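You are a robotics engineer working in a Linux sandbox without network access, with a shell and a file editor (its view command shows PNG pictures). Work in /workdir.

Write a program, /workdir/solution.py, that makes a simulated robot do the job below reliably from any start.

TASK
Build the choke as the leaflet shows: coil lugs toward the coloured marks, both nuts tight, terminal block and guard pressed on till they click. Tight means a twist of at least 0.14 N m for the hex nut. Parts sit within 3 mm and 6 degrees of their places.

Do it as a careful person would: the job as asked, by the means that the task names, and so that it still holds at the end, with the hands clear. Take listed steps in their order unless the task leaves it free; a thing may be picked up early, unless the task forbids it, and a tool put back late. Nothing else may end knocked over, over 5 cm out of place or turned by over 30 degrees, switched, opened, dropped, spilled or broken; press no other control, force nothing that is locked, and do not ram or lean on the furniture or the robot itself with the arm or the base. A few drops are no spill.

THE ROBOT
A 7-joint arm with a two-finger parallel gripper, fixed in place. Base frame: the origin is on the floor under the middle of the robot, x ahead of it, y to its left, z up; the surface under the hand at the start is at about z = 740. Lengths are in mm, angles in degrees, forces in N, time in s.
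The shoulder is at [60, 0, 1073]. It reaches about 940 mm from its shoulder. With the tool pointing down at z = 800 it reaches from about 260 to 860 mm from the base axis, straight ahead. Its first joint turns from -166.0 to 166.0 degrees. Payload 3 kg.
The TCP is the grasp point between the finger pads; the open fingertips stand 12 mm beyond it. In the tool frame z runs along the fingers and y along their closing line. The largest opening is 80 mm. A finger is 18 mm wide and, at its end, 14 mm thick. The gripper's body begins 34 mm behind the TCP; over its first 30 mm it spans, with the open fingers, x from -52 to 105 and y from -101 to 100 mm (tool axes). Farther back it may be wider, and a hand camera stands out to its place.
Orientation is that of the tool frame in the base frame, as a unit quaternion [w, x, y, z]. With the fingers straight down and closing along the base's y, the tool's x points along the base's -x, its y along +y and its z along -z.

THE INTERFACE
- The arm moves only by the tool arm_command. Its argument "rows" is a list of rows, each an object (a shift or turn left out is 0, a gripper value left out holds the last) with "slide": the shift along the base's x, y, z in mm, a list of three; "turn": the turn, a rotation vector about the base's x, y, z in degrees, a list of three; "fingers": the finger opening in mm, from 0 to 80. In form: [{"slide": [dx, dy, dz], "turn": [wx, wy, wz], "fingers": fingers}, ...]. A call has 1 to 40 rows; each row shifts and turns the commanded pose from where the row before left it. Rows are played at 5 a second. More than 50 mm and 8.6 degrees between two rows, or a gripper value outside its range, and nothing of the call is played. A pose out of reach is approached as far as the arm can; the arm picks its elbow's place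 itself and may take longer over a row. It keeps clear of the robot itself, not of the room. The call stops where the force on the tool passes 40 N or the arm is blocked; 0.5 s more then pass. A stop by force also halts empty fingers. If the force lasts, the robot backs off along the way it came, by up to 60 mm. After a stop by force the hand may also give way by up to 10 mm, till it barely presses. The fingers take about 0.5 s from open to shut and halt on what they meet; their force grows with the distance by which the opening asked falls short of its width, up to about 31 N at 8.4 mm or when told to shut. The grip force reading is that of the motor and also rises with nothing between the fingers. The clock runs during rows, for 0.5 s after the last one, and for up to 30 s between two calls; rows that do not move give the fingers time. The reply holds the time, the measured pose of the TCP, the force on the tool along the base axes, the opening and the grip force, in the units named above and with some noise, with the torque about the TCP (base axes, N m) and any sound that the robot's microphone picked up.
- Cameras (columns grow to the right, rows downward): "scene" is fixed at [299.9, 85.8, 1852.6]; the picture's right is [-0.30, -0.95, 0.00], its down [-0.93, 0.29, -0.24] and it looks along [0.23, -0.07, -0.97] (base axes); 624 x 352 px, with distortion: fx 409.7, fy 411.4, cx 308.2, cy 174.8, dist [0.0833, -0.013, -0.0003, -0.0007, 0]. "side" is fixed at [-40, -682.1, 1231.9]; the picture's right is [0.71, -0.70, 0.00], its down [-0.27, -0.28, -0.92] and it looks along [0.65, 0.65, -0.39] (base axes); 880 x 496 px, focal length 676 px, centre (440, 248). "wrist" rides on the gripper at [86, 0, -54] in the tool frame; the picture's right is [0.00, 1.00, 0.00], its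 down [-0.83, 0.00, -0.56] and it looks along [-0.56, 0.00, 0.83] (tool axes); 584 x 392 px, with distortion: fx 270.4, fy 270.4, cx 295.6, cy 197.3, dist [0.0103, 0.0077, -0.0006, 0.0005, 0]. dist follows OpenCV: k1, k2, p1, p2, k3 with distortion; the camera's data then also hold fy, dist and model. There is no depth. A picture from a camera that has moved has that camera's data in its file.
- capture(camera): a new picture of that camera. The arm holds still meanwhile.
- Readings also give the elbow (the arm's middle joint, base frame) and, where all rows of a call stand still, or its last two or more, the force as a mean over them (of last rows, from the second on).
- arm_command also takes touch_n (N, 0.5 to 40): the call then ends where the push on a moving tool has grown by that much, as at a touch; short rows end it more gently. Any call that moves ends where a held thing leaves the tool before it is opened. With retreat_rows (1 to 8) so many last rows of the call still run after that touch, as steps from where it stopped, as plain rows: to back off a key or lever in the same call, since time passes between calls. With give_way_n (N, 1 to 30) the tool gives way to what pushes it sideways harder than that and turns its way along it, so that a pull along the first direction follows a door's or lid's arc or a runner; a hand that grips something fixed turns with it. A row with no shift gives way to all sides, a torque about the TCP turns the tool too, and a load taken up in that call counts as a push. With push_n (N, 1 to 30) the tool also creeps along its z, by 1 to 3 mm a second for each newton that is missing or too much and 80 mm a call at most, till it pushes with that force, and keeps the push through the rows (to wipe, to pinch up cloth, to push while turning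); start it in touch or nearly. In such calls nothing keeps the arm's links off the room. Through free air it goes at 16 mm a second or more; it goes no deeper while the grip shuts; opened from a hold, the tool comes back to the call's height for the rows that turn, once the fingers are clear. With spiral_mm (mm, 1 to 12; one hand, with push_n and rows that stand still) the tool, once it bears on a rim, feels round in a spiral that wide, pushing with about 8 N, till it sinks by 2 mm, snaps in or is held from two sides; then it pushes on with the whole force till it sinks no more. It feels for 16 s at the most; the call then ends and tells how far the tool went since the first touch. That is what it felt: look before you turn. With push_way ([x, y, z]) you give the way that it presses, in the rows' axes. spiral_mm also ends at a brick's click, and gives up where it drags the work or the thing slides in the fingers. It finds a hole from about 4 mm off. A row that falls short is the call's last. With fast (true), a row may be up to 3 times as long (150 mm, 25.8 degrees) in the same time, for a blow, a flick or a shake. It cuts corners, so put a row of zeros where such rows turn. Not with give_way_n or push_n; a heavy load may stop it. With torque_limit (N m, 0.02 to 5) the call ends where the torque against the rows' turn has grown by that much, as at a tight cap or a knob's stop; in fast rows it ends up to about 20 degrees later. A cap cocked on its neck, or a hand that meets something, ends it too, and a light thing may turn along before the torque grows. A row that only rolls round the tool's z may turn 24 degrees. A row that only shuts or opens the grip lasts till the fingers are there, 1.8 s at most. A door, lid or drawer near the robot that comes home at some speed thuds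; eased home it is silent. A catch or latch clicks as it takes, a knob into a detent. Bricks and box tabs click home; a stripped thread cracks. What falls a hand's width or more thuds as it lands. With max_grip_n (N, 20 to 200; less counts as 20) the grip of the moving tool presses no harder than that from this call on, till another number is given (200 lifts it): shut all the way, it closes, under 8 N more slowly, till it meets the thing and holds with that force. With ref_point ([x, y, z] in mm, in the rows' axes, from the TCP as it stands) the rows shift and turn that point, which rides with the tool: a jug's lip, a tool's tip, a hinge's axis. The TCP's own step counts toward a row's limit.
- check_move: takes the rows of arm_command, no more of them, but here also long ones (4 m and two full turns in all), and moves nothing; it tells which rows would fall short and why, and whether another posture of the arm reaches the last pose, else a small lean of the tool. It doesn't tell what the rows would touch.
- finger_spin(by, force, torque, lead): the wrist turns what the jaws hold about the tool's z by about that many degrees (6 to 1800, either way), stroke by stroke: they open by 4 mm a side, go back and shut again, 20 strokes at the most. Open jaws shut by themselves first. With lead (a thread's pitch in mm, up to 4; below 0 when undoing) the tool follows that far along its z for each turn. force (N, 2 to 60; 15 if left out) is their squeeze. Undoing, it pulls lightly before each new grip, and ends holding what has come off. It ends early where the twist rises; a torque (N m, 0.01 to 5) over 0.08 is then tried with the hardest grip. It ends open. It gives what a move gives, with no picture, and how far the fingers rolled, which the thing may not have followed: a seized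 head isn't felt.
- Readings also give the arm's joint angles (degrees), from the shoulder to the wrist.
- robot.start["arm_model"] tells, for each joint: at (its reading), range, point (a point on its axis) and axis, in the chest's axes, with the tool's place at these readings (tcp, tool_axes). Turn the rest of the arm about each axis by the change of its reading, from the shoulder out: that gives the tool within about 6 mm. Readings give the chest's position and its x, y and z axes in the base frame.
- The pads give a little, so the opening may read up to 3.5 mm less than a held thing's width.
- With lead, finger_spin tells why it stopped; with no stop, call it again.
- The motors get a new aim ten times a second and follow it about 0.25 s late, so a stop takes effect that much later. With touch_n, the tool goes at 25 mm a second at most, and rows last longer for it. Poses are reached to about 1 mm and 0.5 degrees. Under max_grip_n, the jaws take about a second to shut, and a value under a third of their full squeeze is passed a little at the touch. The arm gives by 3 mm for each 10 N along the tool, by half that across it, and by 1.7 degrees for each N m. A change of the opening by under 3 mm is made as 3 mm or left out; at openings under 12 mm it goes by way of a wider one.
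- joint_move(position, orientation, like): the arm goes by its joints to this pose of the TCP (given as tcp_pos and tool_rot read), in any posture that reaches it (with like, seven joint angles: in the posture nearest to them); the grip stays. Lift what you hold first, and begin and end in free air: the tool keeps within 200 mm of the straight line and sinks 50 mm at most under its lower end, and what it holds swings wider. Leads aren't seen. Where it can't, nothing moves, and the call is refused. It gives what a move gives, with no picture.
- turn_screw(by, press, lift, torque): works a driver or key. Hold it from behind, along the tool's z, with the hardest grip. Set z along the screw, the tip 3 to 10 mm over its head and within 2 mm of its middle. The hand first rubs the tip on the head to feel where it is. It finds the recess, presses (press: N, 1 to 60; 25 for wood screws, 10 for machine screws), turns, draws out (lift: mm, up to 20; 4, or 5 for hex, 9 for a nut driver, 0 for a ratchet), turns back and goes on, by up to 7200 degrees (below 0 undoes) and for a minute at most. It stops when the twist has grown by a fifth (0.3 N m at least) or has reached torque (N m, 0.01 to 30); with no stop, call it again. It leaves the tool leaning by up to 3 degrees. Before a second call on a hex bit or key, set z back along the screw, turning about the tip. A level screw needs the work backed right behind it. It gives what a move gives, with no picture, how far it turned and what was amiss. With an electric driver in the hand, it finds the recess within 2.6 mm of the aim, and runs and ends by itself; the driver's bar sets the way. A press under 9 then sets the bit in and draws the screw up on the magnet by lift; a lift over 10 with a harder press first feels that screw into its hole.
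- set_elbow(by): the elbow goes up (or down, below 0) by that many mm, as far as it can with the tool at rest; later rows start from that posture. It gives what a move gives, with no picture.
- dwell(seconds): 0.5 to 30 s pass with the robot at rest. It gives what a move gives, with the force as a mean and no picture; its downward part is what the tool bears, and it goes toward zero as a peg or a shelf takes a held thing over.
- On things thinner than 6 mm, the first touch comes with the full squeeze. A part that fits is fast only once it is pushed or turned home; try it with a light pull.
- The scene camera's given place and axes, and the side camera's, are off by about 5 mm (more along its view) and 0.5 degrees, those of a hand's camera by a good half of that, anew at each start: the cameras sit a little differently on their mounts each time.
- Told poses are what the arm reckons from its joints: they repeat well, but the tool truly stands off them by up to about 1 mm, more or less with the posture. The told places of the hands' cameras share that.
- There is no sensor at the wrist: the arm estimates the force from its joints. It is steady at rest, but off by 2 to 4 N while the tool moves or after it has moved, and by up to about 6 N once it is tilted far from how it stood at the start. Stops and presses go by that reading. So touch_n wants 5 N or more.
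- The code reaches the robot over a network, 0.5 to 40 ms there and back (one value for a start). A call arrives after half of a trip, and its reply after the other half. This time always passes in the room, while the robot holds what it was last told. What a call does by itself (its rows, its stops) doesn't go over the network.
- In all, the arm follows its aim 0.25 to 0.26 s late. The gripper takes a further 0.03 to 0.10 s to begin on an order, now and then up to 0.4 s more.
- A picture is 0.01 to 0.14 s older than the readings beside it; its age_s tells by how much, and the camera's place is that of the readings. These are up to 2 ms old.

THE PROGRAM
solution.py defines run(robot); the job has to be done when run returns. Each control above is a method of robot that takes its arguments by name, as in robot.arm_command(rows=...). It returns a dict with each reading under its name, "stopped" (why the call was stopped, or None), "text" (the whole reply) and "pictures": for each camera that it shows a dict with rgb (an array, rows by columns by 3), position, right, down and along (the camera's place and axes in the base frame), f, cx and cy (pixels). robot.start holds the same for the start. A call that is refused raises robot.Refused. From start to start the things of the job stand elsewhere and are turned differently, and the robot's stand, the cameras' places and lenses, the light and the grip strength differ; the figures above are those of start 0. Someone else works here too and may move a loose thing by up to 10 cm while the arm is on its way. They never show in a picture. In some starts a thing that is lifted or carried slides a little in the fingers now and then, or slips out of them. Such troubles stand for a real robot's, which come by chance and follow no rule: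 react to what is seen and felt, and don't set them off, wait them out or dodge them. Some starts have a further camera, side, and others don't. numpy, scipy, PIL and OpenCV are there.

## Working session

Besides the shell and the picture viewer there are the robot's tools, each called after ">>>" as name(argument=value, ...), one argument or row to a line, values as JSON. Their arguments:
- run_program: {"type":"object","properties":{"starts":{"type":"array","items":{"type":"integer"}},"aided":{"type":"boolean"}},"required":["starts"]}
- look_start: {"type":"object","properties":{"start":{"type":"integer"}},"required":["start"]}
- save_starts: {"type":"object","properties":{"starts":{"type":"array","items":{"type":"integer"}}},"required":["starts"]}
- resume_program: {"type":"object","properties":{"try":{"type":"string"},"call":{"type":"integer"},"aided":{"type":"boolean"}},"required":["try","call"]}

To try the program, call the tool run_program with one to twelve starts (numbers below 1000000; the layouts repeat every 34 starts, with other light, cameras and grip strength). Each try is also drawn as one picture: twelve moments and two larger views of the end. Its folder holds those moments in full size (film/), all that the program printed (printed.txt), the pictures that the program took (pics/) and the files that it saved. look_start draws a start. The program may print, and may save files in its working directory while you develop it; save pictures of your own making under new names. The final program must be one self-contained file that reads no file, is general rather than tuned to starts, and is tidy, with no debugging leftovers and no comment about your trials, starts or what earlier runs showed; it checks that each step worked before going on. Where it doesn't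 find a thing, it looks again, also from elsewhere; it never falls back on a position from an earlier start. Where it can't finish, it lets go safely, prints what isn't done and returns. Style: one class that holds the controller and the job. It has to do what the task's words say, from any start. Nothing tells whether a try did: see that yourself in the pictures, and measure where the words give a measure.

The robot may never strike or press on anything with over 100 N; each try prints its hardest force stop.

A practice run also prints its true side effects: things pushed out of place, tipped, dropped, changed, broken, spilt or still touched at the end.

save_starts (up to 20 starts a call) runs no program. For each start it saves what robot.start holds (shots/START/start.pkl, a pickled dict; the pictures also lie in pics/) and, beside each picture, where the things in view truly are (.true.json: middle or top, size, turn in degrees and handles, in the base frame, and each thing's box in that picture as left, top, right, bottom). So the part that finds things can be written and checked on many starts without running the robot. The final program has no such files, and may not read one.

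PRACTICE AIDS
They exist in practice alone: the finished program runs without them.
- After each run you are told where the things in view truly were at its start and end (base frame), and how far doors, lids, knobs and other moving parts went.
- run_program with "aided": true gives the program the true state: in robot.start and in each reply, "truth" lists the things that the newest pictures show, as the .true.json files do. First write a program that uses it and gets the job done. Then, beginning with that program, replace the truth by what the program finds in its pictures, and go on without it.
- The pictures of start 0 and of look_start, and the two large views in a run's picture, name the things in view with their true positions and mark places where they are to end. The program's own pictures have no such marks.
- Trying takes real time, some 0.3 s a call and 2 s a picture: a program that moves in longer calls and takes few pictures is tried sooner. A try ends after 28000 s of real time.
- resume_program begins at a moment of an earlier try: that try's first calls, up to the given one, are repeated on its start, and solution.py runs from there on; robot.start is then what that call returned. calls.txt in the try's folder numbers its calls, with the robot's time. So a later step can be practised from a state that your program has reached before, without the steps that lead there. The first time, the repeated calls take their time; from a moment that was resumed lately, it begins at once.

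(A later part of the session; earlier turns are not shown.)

```bash
cd /workdir && cat src/a_geometry.py src/b_parts.py
```

```text
"""Builds the three-phase choke that the leaflet shows, guided by the wrist camera.

Lengths are in mm and angles in degrees unless a name says otherwise.  A pose is a 4x4 matrix.
"""
from functools import lru_cache
from itertools import islice
from types import SimpleNamespace

import cv2
import numpy as np
from scipy.fft import fft2, ifft2, next_fast_len
from scipy.optimize import linprog
from scipy.spatial import ConvexHull
from scipy.spatial.transform import Rotation

UP = np.array([0., 0., 1.])


# ---------------------------------------------------------------- poses

def pose(rot=None, pos=(0, 0, 0)):
    T = np.eye(4)
    if rot is not None:
        T[:3, :3] = rot
    T[:3, 3] = pos
    return T


def shift(x=0., y=0., z=0.):
    return pose(None, (x, y, z))


def turn(axis, degrees):
    i, j = {'x': (1, 2), 'y': (2, 0), 'z': (0, 1)}[axis]
    c, s = np.cos(np.radians(degrees)), np.sin(np.radians(degrees))
    T = np.eye(4)
    T[i, i], T[i, j], T[j, i], T[j, j] = c, -s, s, c
    return T


def inv(T):
    return pose(T[:3, :3].T, -T[:3, :3].T @ T[:3, 3])


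def apply(T, points):
    return np.asarray(points, float) @ T[:3, :3].T + T[:3, 3]


def rotation(vector):
    return cv2.Rodrigues(np.radians(np.asarray(vector, float)))[0]


def rotvec(R):
    return np.degrees(Rotation.from_matrix(R[:3, :3]).as_rotvec())


def twist(x):
    return pose(rotation(x[3:]), x[:3])


def untwist(T):
    return np.r_[T[:3, 3], rotvec(T)]


def step_between(A, B):
    """The shift and the turn, along the base's axes, that take pose A to pose B."""
    return np.r_[B[:3, 3] - A[:3, 3], rotvec(B[:3, :3] @ A[:3, :3].T)]


def stepped(T, step):
    return pose(rotation(step[3:]) @ T[:3, :3], T[:3, 3] + step[:3])


def unit(v):
    return v / (np.linalg.norm(v, axis=-1, keepdims=True) + 1e-12)


def angle(a, b):
    return np.degrees(np.arccos(np.clip(unit(a) @ unit(b), -1, 1)))


def swing(a, b):
    """The smallest turn that takes direction a to direction b, as a rotation vector."""
    return unit(np.cross(a, b)) * angle(a, b)


def heading(v):
    return np.degrees(np.arctan2(v[1], v[0]))


def wrap(degrees, middle=0.):
    return (degrees - middle + 180) % 360 - 180 + middle


def gap(A, B):
    return np.linalg.norm(A[:3, 3] - B[:3, 3])


def level_motion(pivot, way, degrees):
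    """A function from a share of a shift, or of a turn about an upright axis, to the pose that makes it."""
    return lambda share: shift(*pivot + share * way) @ turn('z', share * degrees) @ shift(*-pivot)


def lowest_point(corners):
    """The middle of the lowest face, edge or corner."""
    return corners[corners[:, 2] < corners[:, 2].min() + .1].mean(0)


# ---------------------------------------------------------------- shapes

def rect(x, y, w, d):
    return [(x - w / 2, y - d / 2), (x + w / 2, y - d / 2), (x + w / 2, y + d / 2), (x - w / 2, y + d / 2)]


def ngon(x, y, r, n=8, start=0.):
    return [(x + r * np.cos(a), y + r * np.sin(a)) for a in np.radians(start + np.arange(n) * 360 / n)]


def prism(corners, z0, z1):
    """The corners of an upright prism: those of its foot, then those of its top."""
    return np.array([(*p, z) for z in (z0, z1) for p in corners], float)


def taper(*levels):
    """The corners of a solid between rectangles given as (z, x0, x1, y0, y1)."""
    return np.array([(x, y, z) for z, x0, x1, y0, y1 in levels
                     for x, y in ((x0, y0), (x1, y0), (x1, y1), (x0, y1))], float)


def loop(corners, z):
    return [((*a, z), (*b, z)) for a, b in zip(corners, corners[1:] + corners[:1])]


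def cage(solid):
    """The edges of a prism or a taper."""
    n = len(solid) // 2
    return [(solid[a], solid[b]) for i in range(n)
            for a, b in ((i, (i + 1) % n), (n + i, n + (i + 1) % n), (i, n + i))]


def along_lines(lines, spacing):
    """Points spread along the lines, and the line's direction at each."""
    lines = np.array(lines, float)
    span = lines[:, 1] - lines[:, 0]
    counts = np.maximum(1, np.round(np.linalg.norm(span, axis=1) / spacing - .3)).astype(int)
    which = np.repeat(np.arange(len(lines)), counts)
    part = np.concatenate([(np.arange(n) + .75) / (n + .5) for n in counts])
    return lines[which, 0] + span[which] * part[:, None], unit(span[which])


def make_shape(solids, lines=None, posts=(), spacing=3.):
    """A body made of convex solids.  Lines and round posts (x, y, r, z0, z1) are what a camera sees of it."""
    faces = [np.unique(ConvexHull(s).equations.round(5), axis=0) for s in solids]
    most = max(map(len, faces))
    frame = [edge for s in solids for edge in cage(s)]
    corners = np.concatenate(solids)
    points, directions = along_lines(lines or frame, spacing)
    return SimpleNamespace(
        solids=solids, corners=corners, low=corners.min(0), high=corners.max(0),
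        planes=np.array([np.r_[f, np.tile(f[:1], (most - len(f), 1))] for f in faces]),
        frame=np.r_[corners, along_lines(frame, max(spacing, 4.))[0]],
        inner=np.concatenate([.3 * s.mean(0) + .7 * along_lines(cage(s), 3 * spacing)[0] for s in solids]),
        radius=np.linalg.norm(corners, axis=1).max(),
        points=points, directions=directions, posts=posts)


def outside(shape, points):
    """How far each point, given in the shape's frame, is outside it at least."""
    return (shape.planes[..., :3] @ points.T + shape.planes[..., 3:]).max(1).min(0)


def clearance(a, A, b, B, enough=30.):
    """The room between shape a at pose A and shape b at pose B; below 0 where they overlap."""
    room = enough
    if gap(A, B) < a.radius + b.radius + enough:
        for shape, points in ((b, apply(inv(B) @ A, a.frame)), (a, apply(inv(A) @ B, b.frame))):
            near = ((points > shape.low - enough) & (points < shape.high + enough)).all(1)
            if near.any():
                room = min(room, outside(shape, points[near]).min())
    return room


def hidden(shape, eye, points, grow):
    """Which points the shape, grown by some mm, hides from the eye (all in the shape's frame)."""
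    normals = shape.planes[..., :3]
    room = (grow - shape.planes[..., 3] - normals @ eye)[..., None]
    rate = normals @ (points - eye).T
    rate[np.abs(rate) < 1e-9] = 1e-9
    reach = room / rate
    enter = np.where(rate < 0, reach, 0).max(1).clip(0, None)
    leave = np.where(rate > 0, reach, 1).min(1).clip(None, 1)
    return (enter < leave).any(0)


def outline(shape, eye):
    """The points and directions of a shape's edges, with the sides of its posts as seen from the eye."""
    points, directions = [shape.points], [shape.directions]
    for x, y, r, z0, z1 in shape.posts:
        toward = eye[:2] - (x, y)
        half = np.arccos(min(r / (np.linalg.norm(toward) + 1e-9), 1))
        z = np.linspace(z0, z1, max(3, int((z1 - z0) / 3)))
        for a in np.arctan2(toward[1], toward[0]) + np.array([-half, half]):
            points.append(np.c_[np.full(len(z), x + r * np.cos(a)), np.full(len(z), y + r * np.sin(a)), z])
            directions.append(np.tile(UP, (len(z), 1)))
    return np.concatenate(points), np.concatenate(directions)


# ---------------------------------------------------------------- the parts and the hand

LIMB_X = {'yellow': -62., 'green': 0., 'red': 62.}
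STUD_X, STUD_TOP, LIMB_TOP, PIN_TOP = 105., 137., 90., 99.
THREAD_PITCH, THREAD_START = 1.25, 8.3  # a nut slides freely till it is so far over its seat
TIGHT = .18  # N m, with a reserve
BOARD_TOP = 8.


def core_shape():
    """The origin lies on the bench under the middle limb; the marks are on the side of -y."""
    solids = [prism(rect(0, 0, 250, 90), 0, 5.8), prism(rect(0, 0, 146, 24), 6, 27.5)]
    solids += [prism(rect(0, side * 13.4, 166, 2.8), 6, 24.5) for side in (-1, 1)]
    lines, posts = loop(rect(0, 0, 248.5, 88.7), 5.8), []
    for x in LIMB_X.values():
        solids.append(prism(rect(x, 0, 22, 24), 27.5, LIMB_TOP - .6))
        lines += cage(solids[-1]) + loop(rect(x, -37, 36, 14.9), 5.8)
    for side in (-1, 1):
        solids += [prism(ngon(side * STUD_X, 0, 4), 6, STUD_TOP - .3), prism(ngon(side * 62, 0, 3), 89, PIN_TOP - .6)]
        lines += loop(ngon(side * STUD_X, 0, 3.1, 10), STUD_TOP - .3) + loop(ngon(side * 62, 0, 2.9), PIN_TOP - .6)
        posts += [(side * STUD_X, 0, 3.9, 16, STUD_TOP - 4), (side * 62, 0, 3, LIMB_TOP + 1, PIN_TOP - 2)]
    return make_shape(solids, lines, posts)


def collar_shape():
    walls = [rect(side * 18.3, 0, 13.4, 52) for side in (-1, 1)] + [rect(0, side * 19.3, 50, 13.4) for side in (-1, 1)]
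    lines = cage(prism(rect(0, 0, 50, 52), -3.9, 3.9)) + cage(prism(rect(0, 0, 23, 25), -3.9, 3.9))
    return make_shape([prism(wall, -4, 4) for wall in walls], lines, spacing=2.5)


def coil_shape():
    """The lugs stand out toward -y, under the top flange."""
    flange = rect(0, 0, 48.2, 50.2)
    lugs = [rect(side * 12, -29, 7.2, 10) for side in (-1, 1)]
    solids = [prism(flange, 21.5, 23), prism(flange, -23, -21.5), prism(rect(0, 0, 45, 47), -21.5, 21.5)]
    lines = loop(flange, 23) + loop(rect(0, 0, 22.7, 24.7), 23) + loop(flange, -22)
    return make_shape(solids + [prism(lug, 17.6, 18.6) for lug in lugs],
                      lines + [edge for lug in lugs for edge in loop(lug, 18.6)], spacing=2.5)


def yoke_shape():
    body = prism(rect(0, 0, 145.6, 23.7), -10.9, 10.9)
    holes = [edge for x in (-62, 62) for z in (-11, 11) for edge in loop(ngon(x, 0, 3.6, 12), z)]
    return make_shape([body], cage(body) + holes)


def bar_shape():
    body = prism(rect(0, 0, 235.5, 23.6), -4, 4)
    pegs = [ngon(x, 0, 3, 10) for x in (-28, 28)]
    lines = cage(body) + [edge for peg in pegs for z in (4.1, 10) for edge in loop(peg, z)]
    lines += [edge for x in (-28, 28) for edge in loop(ngon(x, 0, 2.1, 10), 11)]
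    lines += [edge for x in (-STUD_X, STUD_X) for z in (-4, 4) for edge in loop(ngon(x, 0, 4.75, 16), z)]
    return make_shape([body] + [prism(peg, 4, 10) for peg in pegs], lines, [(x, 0, 3, 5, 9) for x in (-28, 28)])


def nut_shape():
    """Two of its flats face along y."""
    body = prism(ngon(0, 0, 7.5, 6), -6, 6)
    bore = ngon(0, 0, 4.2, 16)
    return make_shape([body], cage(body) + loop(bore, -6) + loop(bore, 6), spacing=1.6)


def block_shape():
    solids = [prism(rect(0, 0, 90, 32), -7, 7)] + [prism(rect(x, 0, 3, 25.8), 7, 17) for x in (-40, -13.5, 13.5, 40)]
    lines = [edge for s in solids for edge in cage(s)]
    for x in (-27, 0, 27):
        lines += loop(rect(x, 0, 12.4, 24.3), 8.4)
        solids += [prism(ngon(x, y, 4.2), 7, 12) for y in (-6, 6)]
    return make_shape(solids, lines)


def guard_shape():
    return make_shape([prism(rect(0, 0, 89.9, 33), -7.4, 7.4)])


def board_shape(length):
    return make_shape([prism(rect(0, 0, length, 270), 0, BOARD_TOP)], loop(rect(0, 0, length, 270), BOARD_TOP), spacing=8.)


def spanner_shape():
    """The spanner on its two rests."""
    shank, ring = rect(0, 0, 125, 12), ngon(73, 0, 10.5, 12)
    rests = [prism(rect(x, 0, 8, 50), 0, 16) for x in (-40, 40)]
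    solids = [prism(shank, 0, 22), prism(ring, 0, 25), prism(ngon(-77, 0, 16), 0, 24)]
    return make_shape(rests + solids, [e for rest in rests for e in cage(rest)] + loop(shank, 21)[::2] + loop(ring, 23))


def leaflet_shape():
    """The leaflet leans back, toward +y, from the line of its foot."""
    sheet = apply(turn('x', -30), prism(rect(0, 2, 420, 4), 0, 324)) + 3 * UP
    foot = prism(rect(0, 90, 420, 180), 0, 3)
    return make_shape([sheet, foot], [(sheet[a], sheet[b]) for a, b in ((0, 1), (0, 4), (1, 5))], spacing=8.)


def turns(axis, count):
    return [turn(axis, k * 360 / count) for k in range(count)]


def both_ways_up(poses):
    return poses + [T @ turn('x', 180) for T in poses]


def kind(shape, size, alike, paint, grips=(), count=1, lies=(), near=()):
    """size: of its main body; alike: the turns that leave it the same; paint: the least share of each colour on it;
    grips: (closing line, width, where); lies: the turns, other than upright, in which it can lie still;
    near: the turns about its z after which it looks nearly the same."""
    return SimpleNamespace(shape=shape, half=np.array(size) / 2, alike=alike, paint=paint, count=count, near=near,
                           lies=[np.eye(4)] + [turn(*lie) for lie in lies],
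                           grips=[(np.array(line, float), width, np.array(at, float)) for line, width, at in grips])


X, Y, Z, MIDDLE = (1, 0, 0), (0, 1, 0), (0, 0, 1), (0, 0, 0)
ONE_WAY, TWO_WAYS, FOUR_WAYS = [np.eye(4)], turns('z', 2), both_ways_up(turns('z', 2))
ON_SIDE, ON_END, UPSIDE_DOWN = ('x', 90), ('y', 90), ('x', 180)
KINDS = {
    'core': kind(core_shape(), (250, 90, 0), ONE_WAY, {}, near=(180,)),
    'long board': kind(board_shape(330), (330, 270, 0), TWO_WAYS, {'pale': .6}),
    'short board': kind(board_shape(300), (300, 270, 0), TWO_WAYS, {'pale': .6}),
    'leaflet': kind(leaflet_shape(), (420, 180, 0), ONE_WAY, {'cream': .4}),
    'spanner': kind(spanner_shape(), (172, 50, 0), ONE_WAY, {'grey': .4}, near=(180,)),
    'coil': kind(coil_shape(), (48, 50, 46), ONE_WAY, {'cream': .15}, [(Y, 59, (0, -4.5, 17)), (X, 48, (0, 0, 14))],
                 3, [ON_SIDE, ON_END, UPSIDE_DOWN, ('x', -90), ('y', -90)], (90, 180, 270)),
    'collar': kind(collar_shape(), (50, 52, 8), FOUR_WAYS, {'brown': .6}, [(Y, 52, MIDDLE), (X, 50, MIDDLE)], 6, near=(90,)),
    'bar': kind(bar_shape(), (236, 24, 8), TWO_WAYS, {'grey': .4}, [(Y, 24, MIDDLE)], lies=[ON_SIDE, UPSIDE_DOWN]),
    'yoke': kind(yoke_shape(), (146, 24, 22), FOUR_WAYS, {'grey': .4}, [(Y, 24, MIDDLE), (Z, 22, MIDDLE)],
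                 lies=[ON_SIDE, ON_END]),
    'block': kind(block_shape(), (90, 32, 14), TWO_WAYS, {'black': .25}, [(Y, 32, MIDDLE)],
                  lies=[ON_SIDE, ON_END, UPSIDE_DOWN]),
    'guard': kind(guard_shape(), (90, 33, 15), TWO_WAYS, {'brown': .6}, [(Y, 33, MIDDLE)], lies=[ON_SIDE, ON_END]),
    'nut': kind(nut_shape(), (14, 14, 12), both_ways_up(turns('z', 6)), {'grey': .3},
                [(T[:3, axis], width, MIDDLE) for axis, width in ((1, 13), (0, 15)) for T in turns('z', 6)[:3]],
                2, [ON_SIDE]),
}
PARTS = [name for name, spec in KINDS.items() if spec.grips]
FURNITURE = ['long board', 'short board', 'leaflet', 'spanner']
BENCH = make_shape([prism(rect(0, 0, 4000, 4000), -30, 0)], spacing=4000)
PLATE = make_shape(KINDS['core'].shape.solids[:1], spacing=8.)
WINDING = np.concatenate([along_lines(loop(rect(0, 0, 43, 45), z), 6)[0] for z in (-12, -4, 4)])
MARK = along_lines(loop(rect(0, -37, 26, 8), 5.8), 4)[0]


def step(name, kind, seat, rim, on='core', colour=None):
    """seat: the part's place in the core's frame; rim: the height at which it meets what guides it there."""
    return SimpleNamespace(name=name, kind=kind, seat=shift(*seat), rim=rim, on=on, colour=colour)


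STEPS = (
    [step(f'lower collar at the {c} mark', 'collar', (x, 0, 32), LIMB_TOP) for c, x in LIMB_X.items()]
    + [step(f'{c} coil', 'coil', (x, 0, 59), LIMB_TOP, colour=c) for c, x in LIMB_X.items()]
    + [step(f'upper collar at the {c} mark', 'collar', (x, 0, 86), LIMB_TOP) for c, x in LIMB_X.items()]
    + [step('iron yoke', 'yoke', (0, 0, 101), PIN_TOP), step('clamp bar', 'bar', (0, 0, 116), STUD_TOP)]
    + [step(f'nut at the {c} end', 'nut', (x, 0, 126), STUD_TOP) for c, x in (('yellow', -STUD_X), ('red', STUD_X))]
    + [step('terminal block', 'block', (0, 0, 127), 127., on='bar'),
       step('terminal guard', 'guard', (0, 0, 141.5), 144., on='block')])

DOWN = turn('y', 180)
FINGERTIP, PAD_MIDDLE = 12., 3.
CAMERA = shift(85.4, 0, -54.4) @ turn('y', -34.27) @ turn('z', 90)
PALM = make_shape([
    taper((-34, -17, 17, -101, 100), (-62, -24, 24, -104, 102)),
    taper((-62, -24, 24, -104, 102), (-100, -31, 31, -104, 102)),
    taper((-43, -52, -24, -22, 22), (-88, -52, -24, -22, 22)),
    apply(CAMERA, prism(rect(0, 0, 26, 26), -25, 0)),
    taper((-61, 78, 90, -6, 6), (-85, 18, 30, -6, 6)),
    taper((-100, -46, 46, -90, 50), (-160, -46, 46, -90, 50)),
    prism(ngon(0, 0, 56), -285, -160)], spacing=8.)


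@lru_cache(maxsize=None)
def fingers(opening):
    pieces = (taper((FINGERTIP, -9, 9, 0, 14), (-7, -9, 9, 0, 15)),
              taper((-7, -9, 9, 6, 15), (-26, -10.5, 10.5, 17, 26.5)),
              taper((-26, -10.5, 10.5, 17, 26.5), (-34, -10.5, 10.5, 0, 26.5)))
    return make_shape([(piece + (0, opening / 2, 0)) * (1, side, 1) for piece in pieces for side in (-1, 1)])


def pad_area(kind, G):
    """How much of a finger's pad bears on a part, with the tool at pose G in the part's frame."""
    pad = [(x, 0, z) for x in np.linspace(-8, 8, 9) for z in np.linspace(-5, 11.5, 12)]
    return 2.8 * (np.abs(apply(G, pad)) <= KINDS[kind].half).all(1).sum()


def thing(kind, T, shape=None, margin=3.):
    """Something in the room.  margin: the room that the hand leaves around it; views: close pictures of it."""
    return SimpleNamespace(kind=kind, pose=T, shape=shape or KINDS[kind].shape, margin=margin, colour=None,
                           seated=False, views=[])
```

```bash
cd /workdir && cat src/c_vision.py src/d_search.py src/e_arm.py
```

```text
# ---------------------------------------------------------------- fitting shapes to pictures

def make_view(picture, mount, opening):
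    """A wrist picture.  mount: how the camera truly sits against its told place."""
    u, _, vt = np.linalg.svd(np.array([picture['right'], picture['down'], picture['along']], float).T)
    told = pose(u @ vt, picture['position'])
    return SimpleNamespace(
        rgb=picture['rgb'], told=told, camera=told @ mount, tool=told @ inv(CAMERA), opening=round(opening),
        size=np.array(picture['rgb'].shape[1::-1]), centre=np.array([picture['cx'], picture['cy']]),
        focal=np.array([picture['f'], picture.get('fy', picture['f'])]),
        dist=np.array(picture.get('dist', np.zeros(5)), float), blockers=[])


def lens(view, points):
    """The pixels of points given in the camera's frame."""
    x, y = np.moveaxis(np.clip(points[..., :2] / np.maximum(points[..., 2:], 1.), -3, 3), -1, 0)
    k1, k2, p1, p2, k3 = view.dist
    r2 = np.minimum(x * x + y * y, 2.2)
    gain = 1 + r2 * (k1 + r2 * (k2 + r2 * k3))
    return view.centre + view.focal * np.stack([x * gain + 2 * p1 * x * y + p2 * (r2 + 2 * x * x),
                                                y * gain + p1 * (r2 + 2 * y * y) + 2 * p2 * x * y], -1)


def project(view, points):
    return lens(view, apply(inv(view.camera), points))


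def sample(image, pixels):
    """The image's values at a grid of pixels."""
    return cv2.remap(image, np.asarray(pixels, np.float32), None, cv2.INTER_LINEAR, borderMode=cv2.BORDER_REPLICATE)


def in_sight(view, points, others=()):
    """Which points of the room are in the picture, with neither the hand nor another thing before them."""
    local = apply(inv(view.camera), points)
    pixels = lens(view, local)
    seen = (local[:, 2] > 25) & (pixels > 4).all(1) & (pixels < view.size - 5).all(1)
    eye = view.camera[:3, 3]
    blockers = [(fingers(view.opening), view.tool, 1.)] + [(o.shape, o.pose, .8) for o in (*view.blockers, *others)]
    for shape, T, grow in blockers:
        if seen.any():
            rays = points[seen] - eye
            nearest = np.clip(rays @ (T[:3, 3] - eye) / (rays * rays).sum(1), 0, 1)
            if np.linalg.norm(eye + rays * nearest[:, None] - T[:3, 3], axis=1).min() < shape.radius + 2:
                seen[seen] = ~hidden(shape, apply(inv(T), eye), apply(inv(T), points[seen]), grow)
    return seen


def seen_edges(view, shape, T, others=()):
    """The points and directions, in its own frame, of those edges of a shape that the view shows."""
    eye = apply(inv(T), view.camera[:3, 3])
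    points, directions = outline(shape, eye)
    seen = ~hidden(shape, eye, points, -.3)
    seen[seen] = in_sight(view, apply(T, points[seen]), others)
    return points[seen], directions[seen]


def match_edges(view, C, points, directions, reach):
    """Looks across each edge for the picture's edge, at most reach pixels off.  C: the shape in the camera's frame.

    Gives the pixels found, the normals, and a weight from 0 to 1 for how plain each edge is.
    """
    pixels = lens(view, apply(C, points))
    tangent = unit(lens(view, apply(C, points + .5 * directions)) - pixels)
    normal = tangent[:, ::-1] * (1, -1)
    across = np.arange(-reach - 1.5, reach + 1.6, .5)
    grid = pixels[:, None] + across[None, :, None] * normal[:, None]
    profile = sum(sample(view.rgb, grid + k * tangent[:, None]).astype(np.float32) for k in (-1, 0, 1)) / 3
    profile = (profile[:, 2:] + 2 * profile[:, 1:-1] + profile[:, :-2]) / 4
    slope = np.linalg.norm(profile[:, 2:] - profile[:, :-2], axis=2)
    across, inner = across[3:-3], slope[:, 1:-1]
    peak = (inner >= slope[:, :-2]) & (inner > slope[:, 2:])
    best = (peak * inner / (inner + 15) * np.exp(-(across / reach) ** 2)).argmax(1)
    rows = np.arange(len(best))
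    a, b, c = slope[rows, best], slope[rows, best + 1], slope[rows, best + 2]
    offset = across[best] + .25 * np.clip((a - c) / np.minimum(a - 2 * b + c, -1e-6), -1, 1)
    return pixels + offset[:, None] * normal, normal, peak[rows, best] * b * b / (b * b + 50)


def edge_terms(view, C, points, found, normal):
    """The misses in pixels, and how they change with a twist of the shape and with one of the camera."""
    local = apply(C, points)
    miss = ((lens(view, local) - found) * normal).sum(1)
    side = normal * view.focal / local[:, 2:]
    push = np.c_[side, -(side * local[:, :2]).sum(1) / local[:, 2]]
    own = push @ C[:3, :3]
    return miss, np.c_[own, np.radians(np.cross(points, own))], -np.c_[push, np.radians(np.cross(local, push))]


LOOSE, RESTING, LEVEL = (10, 10, 5, 10, 10, 10), (10, 10, .5, .4, .4, 10), (30, 30, .05, .01, .01, 10)


def fit(shape, T, views, reaches=(4, 2.5, 1.5), spread=LOOSE, others=(), axes=np.eye(3)):
    """Moves a shape from pose T till its edges lie on those in the views.

    spread: how far it may plausibly be from there, along and about the base's axes, or others that are given.
    Gives the pose, the share of its edges in sight that were found, and how much they speak for that pose.
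    """
    expected, to_axes = T, np.kron(np.eye(2), axes.T @ T[:3, :3])
    stiffness = to_axes.T @ np.diag(.5 / np.square(spread)) @ to_axes
    for reach in reaches:
        matches = []
        for view in views:
            points, directions = seen_edges(view, shape, T, others)
            if len(points) > 8:
                matches.append((view, points, *match_edges(view, inv(view.camera) @ T, points, directions, reach)))
        if not matches:
            return SimpleNamespace(pose=T, share=0., proof=0.)
        plain = np.concatenate([m[4] for m in matches])
        for _ in range(3):
            terms = [edge_terms(view, inv(view.camera) @ T, points, found, normal)
                     for view, points, found, normal, _ in matches]
            miss, J = (np.concatenate([t[k] for t in terms]) for k in (0, 1))
            weighted = J.T * plain / (1 + (miss / (reach / 4)) ** 2)
            T = T @ twist(-np.linalg.solve(weighted @ J + stiffness,
                                           weighted @ miss + stiffness @ untwist(inv(expected) @ T)))
    hits = plain * np.exp(-(miss / .8) ** 2)
    return SimpleNamespace(pose=T, share=hits.mean(), proof=(hits - .25).sum())


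def calibrate(core, T, views, mount):
    """Finds the core's pose together with how the camera sits on the hand, from views all round the core."""
    stiffness = np.diag(.5 / np.square([30, 30, 2, .2, .2, 30, 3, 3, 3, .4, .4, .4]))
    expected = T
    for reach in (6, 4, 3, 2, 1.5, 1.5):
        matches = []
        for view in views:
            view.camera = view.told @ mount
            points, directions = seen_edges(view, core, T)
            if len(points) > 8:
                matches.append((view, points, *match_edges(view, inv(view.camera) @ T, points, directions, reach)))
        plain = np.concatenate([m[4] for m in matches])
        for _ in range(3):
            terms = [edge_terms(view, inv(view.told @ mount) @ T, points, found, normal)
                     for view, points, found, normal, _ in matches]
            miss, J = np.concatenate([t[0] for t in terms]), np.concatenate([np.c_[t[1], t[2]] for t in terms])
            weighted = J.T * plain / (1 + (miss / (reach / 4)) ** 2) / 10
            off = np.r_[untwist(inv(expected) @ T), untwist(mount)]
            change = -np.linalg.solve(weighted @ J + stiffness, weighted @ miss + stiffness @ off)
            T, mount = T @ twist(change[:6]), mount @ twist(change[6:])
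    return T, mount, (plain * np.exp(-(miss / .8) ** 2)).mean()


# ---------------------------------------------------------------- finding things in pictures

def ground_grid(middle, size, cell):
    """A level grid round a point.  It runs along the base's x from column to column."""
    counts = np.array([next_fast_len(int(s / cell)) for s in size])
    return SimpleNamespace(corner=np.asarray(middle[:2]) - counts * cell / 2, cell=cell, counts=counts)


def from_above(views, grid, z):
    """Lays the views onto a level plane.  Gives its colours, its edges and where it was seen.

    An edge is a complex number: twice the angle of its normal, and up to 1 long for how plain it is.
    """
    x, y = np.meshgrid(*(grid.corner[k] + grid.cell * np.arange(grid.counts[k]) for k in (0, 1)))
    colours, edges, total = np.zeros((*x.shape, 3), np.float32), np.zeros(x.shape, np.complex64), np.zeros(x.shape)
    for view in views:
        eye = view.camera[:3, 3]
        near = np.hypot(x - eye[0], y - eye[1]) < 1.5 * (eye[2] - z)
        if not near.any():
            continue
        box = tuple(slice(k.min(), k.max() + 1) for k in np.nonzero(near))
        local = apply(inv(view.camera), np.stack([x[box], y[box], np.full(x[box].shape, z)], -1))
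        pixels = lens(view, local)
        seen = near[box] & (local[..., 2] > 30) & (sample(free_pixels(view), pixels) > 250)
        weight = cv2.GaussianBlur(cv2.erode(seen.astype(np.float32), np.ones((5, 5))), (5, 5), 0) * seen
        weight *= (200 / np.linalg.norm(local, axis=-1)) ** 8
        rgb = sample(cv2.GaussianBlur(view.rgb, (0, 0), .8), pixels).astype(np.float32)
        gx, gy = (cv2.Sobel(np.log(rgb + 20), -1, *order, scale=1 / 8) for order in ((1, 0), (0, 1)))
        slope = (gx * gx - gy * gy).sum(2) + 2j * (gx * gy).sum(2)
        edges[box] += weight * slope / (np.abs(slope) + .004)
        colours[box] += weight[..., None] * rgb
        total[box] += weight
    divisor = np.maximum(total, 1e-12).astype(np.float32)
    return SimpleNamespace(colours=colours / divisor[..., None], edges=edges / divisor, seen=total > 1e-9, grid=grid, z=z)


def free_pixels(view):
    """A mask of the picture without its rim and the fingers."""
    mask = np.zeros(view.size[::-1], np.uint8)
    mask[2:-2, 2:-2] = 255
    for solid in fingers(view.opening).solids:
        hull = cv2.convexHull(project(view, apply(view.tool, solid)).astype(np.int32))
        cv2.fillConvexPoly(mask, hull, 0)
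        cv2.polylines(mask, [hull], True, 0, 14)
    return mask


def top_edges(shape, lie):
    """The level edges that stand out most from above, for a shape that lies so: their points, directions and height."""
    seen = ~hidden(shape, apply(inv(lie), 1e4 * UP), shape.points, -.3)
    points, directions = apply(lie, shape.points[seen]), apply(lie, shape.directions[seen])
    z = np.where(np.abs(directions[:, 2]) < .3, points[:, 2], -1e3)
    level = max(z[z > -1e3], key=lambda h: (np.abs(z - h) < 2.5).sum() * (100 + h))
    keep = np.abs(z - level) < 6
    return points[keep, :2] @ (1, 1j), directions[keep, :2] @ (1, 1j), level


def likely_places(plan, points, directions, full_turn):
    """Slides and turns a pattern of edges over a plan.  Gives (score, x, y, heading), the best first."""
    cell, (width, height) = plan.grid.cell, plan.grid.counts
    spectrum = fft2(plan.edges)
    best, best_turn = np.zeros((height, width), np.float32), np.zeros((height, width), np.float32)
    for a in np.linspace(0, full_turn, int(np.radians(full_turn) * np.abs(points).max() / cell / 2.5) + 2, False):
        spin = np.exp(1j * np.radians(a))
        pattern = np.zeros((height, width), np.complex64)
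        cells = points * spin / cell
        np.add.at(pattern, (np.round(cells.imag).astype(int) % height, np.round(cells.real).astype(int) % width),
                  -(directions * spin) ** 2 / len(points))
        score = ifft2(spectrum * fft2(pattern).conj()).real
        best_turn[score > best] = a
        best = np.maximum(best, score)
    rows, columns = np.nonzero((best > .12) & (best >= cv2.dilate(best, np.ones((9, 9)))))
    return sorted(zip(best[rows, columns], *(plan.grid.corner + cell * np.c_[columns, rows]).T, best_turn[rows, columns]),
                  reverse=True)


def colours_at(views, points, others=()):
    """The colours that the views show at points of the room."""
    pixels = [project(view, points[in_sight(view, points, others)]) for view in views]
    return np.concatenate([sample(v.rgb, p[None])[0] for v, p in zip(views, pixels) if len(p)] + [np.zeros((0, 3))])


def paint_shares(colours, grey):
    """The share that each paint has among some colours.  grey: how the boards look in this light."""
    r, g, b = ((colours + 3) / grey).T
    red, blue = np.log(r / g), np.log(b / g)
    paints = {'pale': (np.abs(red) < .22) & (np.abs(blue) < .35) & (g > .3),
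              'grey': (np.abs(red) < .13) & (np.abs(blue) < .22) & (g > .2),
              'cream': (red > -.02) & (red < .2) & (blue < -.03) & (blue > -.4) & (g > .45),
              'black': (r + g + b < 1.6) & (np.abs(red) < .2),
              'brown': (red > .12) & (blue < -.05),
              'yellow': (red > -.05) & (red < .5) & (blue < -.7),
              'green': red < -.65,
              'red': (red > .75) & (blue > -.45)}
    return {name: hits.sum() / max(len(colours), 1) for name, hits in paints.items()}


def ground_level(ground, points):
    """The height of the bench or the board under each point."""
    levels = np.zeros(len(points))
    for o in ground:
        over = (np.abs(apply(inv(o.pose), points)[:, :2]) < o.shape.high[:2]).all(1)
        levels[over] = np.maximum(levels[over], o.pose[2, 3] + o.shape.high[2])
    return levels


def lay_down(shape, T, ground):
    """Lets a shape sink and tip from pose T till it rests on the ground."""
    points = apply(T, shape.frame)
    arms = points - T[:3, 3]
    z, a, b = linprog((1, 0, 0), -np.c_[np.ones(len(arms)), arms[:, :2]], arms[:, 2] - ground_level(ground, points),
                      bounds=[(None, None), (-.35, .35), (-.35, .35)]).x
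    return pose(rotation(np.degrees([b, -a, 0])) @ T[:3, :3], (*T[:2, 3], z))


def fit_part(shape, T, views, ground, others):
    """Fits a loose part as resting on the ground, or in any pose if that suits the views much better."""
    free = fit(shape, T, views, (6, 4, 2.5, 1.5), LOOSE, others)
    free.proof -= .2 * abs(free.proof)
    fits = [free]
    for start in (T, free.pose):
        for reaches in ((6, 4), (2.5, 1.5)):
            found = fit(shape, lay_down(shape, start, ground), views, reaches, RESTING, others)
            start = found.pose
        fits.append(found)
        if found.share > .7:
            break
    return max(fits, key=lambda f: f.proof)


def sight_lines(spec):
    """Directions, in its own frame, from which a kind of thing looks different."""
    z, a = np.linspace(-.995, .995, 180), 2.4 * np.arange(180)
    lines = np.c_[np.sqrt(1 - z * z) * np.cos(a), np.sqrt(1 - z * z) * np.sin(a), z]
    like = np.array([(S @ turn('z', a))[:3, :3] for S in spec.alike for a in (0, *spec.near)])
    rank = (like @ lines.T).transpose(2, 0, 1) @ (.2, .5, 1)
    return lines[rank[:, 0] > rank.max(1) - .02]


def likely_poses(spec, view, middle, known, grey):
    """Poses of any tilt round a point in which a kind of thing would explain edges that no known thing does.

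    Gives (score, pose), the best first.
    """
    upright = shift(*middle) @ pose(rotation(swing(view.camera[:3, 3] - middle, UP))) @ shift(*-middle)
    turned = SimpleNamespace(**{**vars(view), 'camera': upright @ view.camera, 'tool': upright @ view.tool})
    eye, cell = turned.camera[:3, 3], 2 if spec.shape.radius < 60 else 3
    explained = apply(upright, np.concatenate([apply(o.pose, seen_edges(view, o.shape, o.pose, [
        q for q in known if q is not o])[0]) for o in known]))
    found = []
    for z in middle[2] + np.array([-65, -25, 15, 55]):
        plan = from_above([turned], ground_grid(middle, (230 + spec.shape.radius,) * 2, cell), z)
        cells = (eye + (explained - eye) * ((z - eye[2]) / (explained[:, 2:] - eye[2])))[:, :2] - plan.grid.corner
        mask = np.ones(plan.edges.shape, np.float32)
        for x, y in np.round(cells / cell).astype(int):
            cv2.circle(mask, (int(x), int(y)), 1, .25, -1)
        plan.edges *= mask
        for line in sight_lines(spec):
            lie = pose(rotation(swing(line, UP)))
            seen = ~hidden(spec.shape, 1e4 * line, spec.shape.points, -.3) & (np.abs(spec.shape.directions @ line) < .9)
            points, directions = (apply(lie, v[seen])[:, :2] for v in (spec.shape.points, spec.shape.directions))
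            for score, x, y, a in likely_places(plan, points @ (1, 1j), unit(directions) @ (1, 1j), 360)[:4]:
                T = pose(rotation(swing(UP, eye - (x, y, z))), (x, y, z)) @ turn('z', a) @ lie
                if painted_as(spec, T, plan, grey):
                    found.append((score, inv(upright) @ T))
    return sorted(found, key=lambda lead: -lead[0])


def painted_as(spec, T, plan, grey):
    """Whether a plan has the colours of a kind of thing at pose T."""
    cells = (apply(T, spec.shape.inner)[None, :, :2] - plan.grid.corner) / plan.grid.cell
    shares = paint_shares(sample(plan.colours, cells)[0], grey)
    return all(shares[paint] >= least for paint, least in spec.paint.items())


def best_views(views, shape, T, count, least=.15, others=()):
    """The nearest of the views that show at least a certain share of a shape."""
    points = apply(T, shape.inner[::max(1, len(shape.inner) // 20)])
    shares = [in_sight(view, points, others).mean() for view in views]
    order = sorted(range(len(views)), key=lambda k: gap(views[k].camera, T) / (shares[k] + .01))
    return [views[k] for k in order if shares[k] > least][:count]


def upward(part):
    """The axis of a part, in its own frame, that points up most nearly."""
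    axes = np.r_[np.eye(3), -np.eye(3)]
    if part.kind == 'nut':
        axes = np.array([UP, -UP] + [T[:3, 1] for T in turns('z', 6)])
    return axes[(axes @ part.pose[2, :3]).argmax()]


def flips_needed(kind, up):
    """How many quarter turns in the fingers it takes to bring a part upright when that axis of it points up."""
    if any(S[:3, 2] @ up > .9 for S in KINDS[kind].alike):
        return 0
    return 1 if any(abs(np.cross(up, UP) @ line) > .9 for line, _, _ in KINDS[kind].grips) else 2
# ---------------------------------------------------------------- the arm

FOREARM_RADIUS = 62.
CLEAR_OF_STRETCH = (0, 0, 0, 22, 0, 35, 0)  # added to the joints' lower limits, to keep elbow and wrist bent
ELBOW_ASIDE = (0, 0, 0, 4, 0, 0, 0)  # added to the upper limits: the arm folds further by swinging its elbow aside


def make_arm(start):
    model, chest = start['arm_model'], np.array(start['chest position'], float)
    u, _, vt = np.linalg.svd(np.array(model['tool_axes'], float).T)
    return SimpleNamespace(at=np.array(model['at'], float), range=np.array(model['range'], float),
                           points=np.array(model['point'], float) + chest, axes=unit(np.array(model['axis'], float)),
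                           tool=pose(u @ vt, np.array(model['tcp']) + chest))


def forward(arm, joints):
    """For each row of joint angles: the tool's turn and place, and a point and the axis of each joint."""
    R, p = np.tile(np.eye(3), (len(joints), 1, 1)), np.zeros((len(joints), 3))
    points, axes = [], []
    for point, axis, change in zip(arm.points, arm.axes, np.radians(joints - arm.at).T):
        points.append(R @ point + p)
        axes.append(R @ axis)
        K = np.cross(np.eye(3), axis)
        R = R @ (np.eye(3) + np.sin(change)[:, None, None] * K + (1 - np.cos(change))[:, None, None] * (K @ K))
        p = points[-1] - R @ point
    return R @ arm.tool[:3, :3], R @ arm.tool[:3, 3] + p, np.stack(points, 1), np.stack(axes, 1)


def polar(arm, T):
    """A tool pose as azimuth, radius and height about the shoulder, the wrist's roll, and the lean (two numbers)."""
    out = T[:3, 3] - arm.points[0]
    local = (turn('z', -heading(out)) @ T)[:3, :3]
    lean = swing(-UP, local[:, 2])
    roll = wrap(heading(-(rotation(-lean) @ local)[:, 0]), -arm.range[6].mean())
    return np.array([heading(out), np.hypot(*out[:2]), T[2, 3], roll, *lean[:2]])


def from_polar(arm, values):
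    azimuth, radius, z, roll, *lean = values
    return (shift(*arm.points[0, :2]) @ turn('z', azimuth) @ pose(rotation([*lean, 0]), (radius, 0, z))
            @ turn('z', roll) @ DOWN)


def postures(arm, poses):
    """The joint angles for each tool pose, elbow up, and the degrees left to the nearest joint's limit.

    A pose out of reach has less than none left.
    """
    poses = np.array(poses)
    joints = np.array([[p[0], 20, 0, 110, 0, 50, -p[3]] for p in (polar(arm, T) for T in poses)], float)
    low, high = arm.range.T + (CLEAR_OF_STRETCH, ELBOW_ASIDE)
    freedom = np.array([1, 1, .1, 1, 1, 1, 1])
    for _ in range(30):
        R, p, points, axes = forward(arm, joints)
        error = np.c_[(poses[:, :3, 3] - p) / 300,
                      Rotation.from_matrix(poses[:, :3, :3] @ R.transpose(0, 2, 1)).as_rotvec()]
        J = np.concatenate([np.cross(axes, p[:, None] - points) / 300, axes], 2)
        solved = np.linalg.solve((J * freedom[:, None]).transpose(0, 2, 1) @ J + 1e-3 * np.eye(6), error[..., None])
        change = np.degrees((J @ solved)[..., 0] * freedom)
        change *= np.minimum(1, 25 / (np.abs(change).max(1, keepdims=True) + 1e-9))
        joints = np.clip(joints + change, low - 3, high + 3)
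    spare = np.minimum(joints - low, high - joints).min(1)
    return joints, np.where(np.linalg.norm(error, axis=1) < .004, spare, -10.)


def forearms(arm, joints):
    """For each posture, the middles of balls that cover the wrist and the forearm."""
    _, _, points, axes = forward(arm, joints)
    wrist, elbow, side = points[:, 5], points[:, 3], axes[:, 5]
    return np.stack([wrist + k * (elbow - wrist) + s * side for k, s in
                     ((0, -65), (0, 0), (0, 65), (.25, -45), (.25, 45), (.5, 0), (.75, 0), (1, 0))], 1)
```

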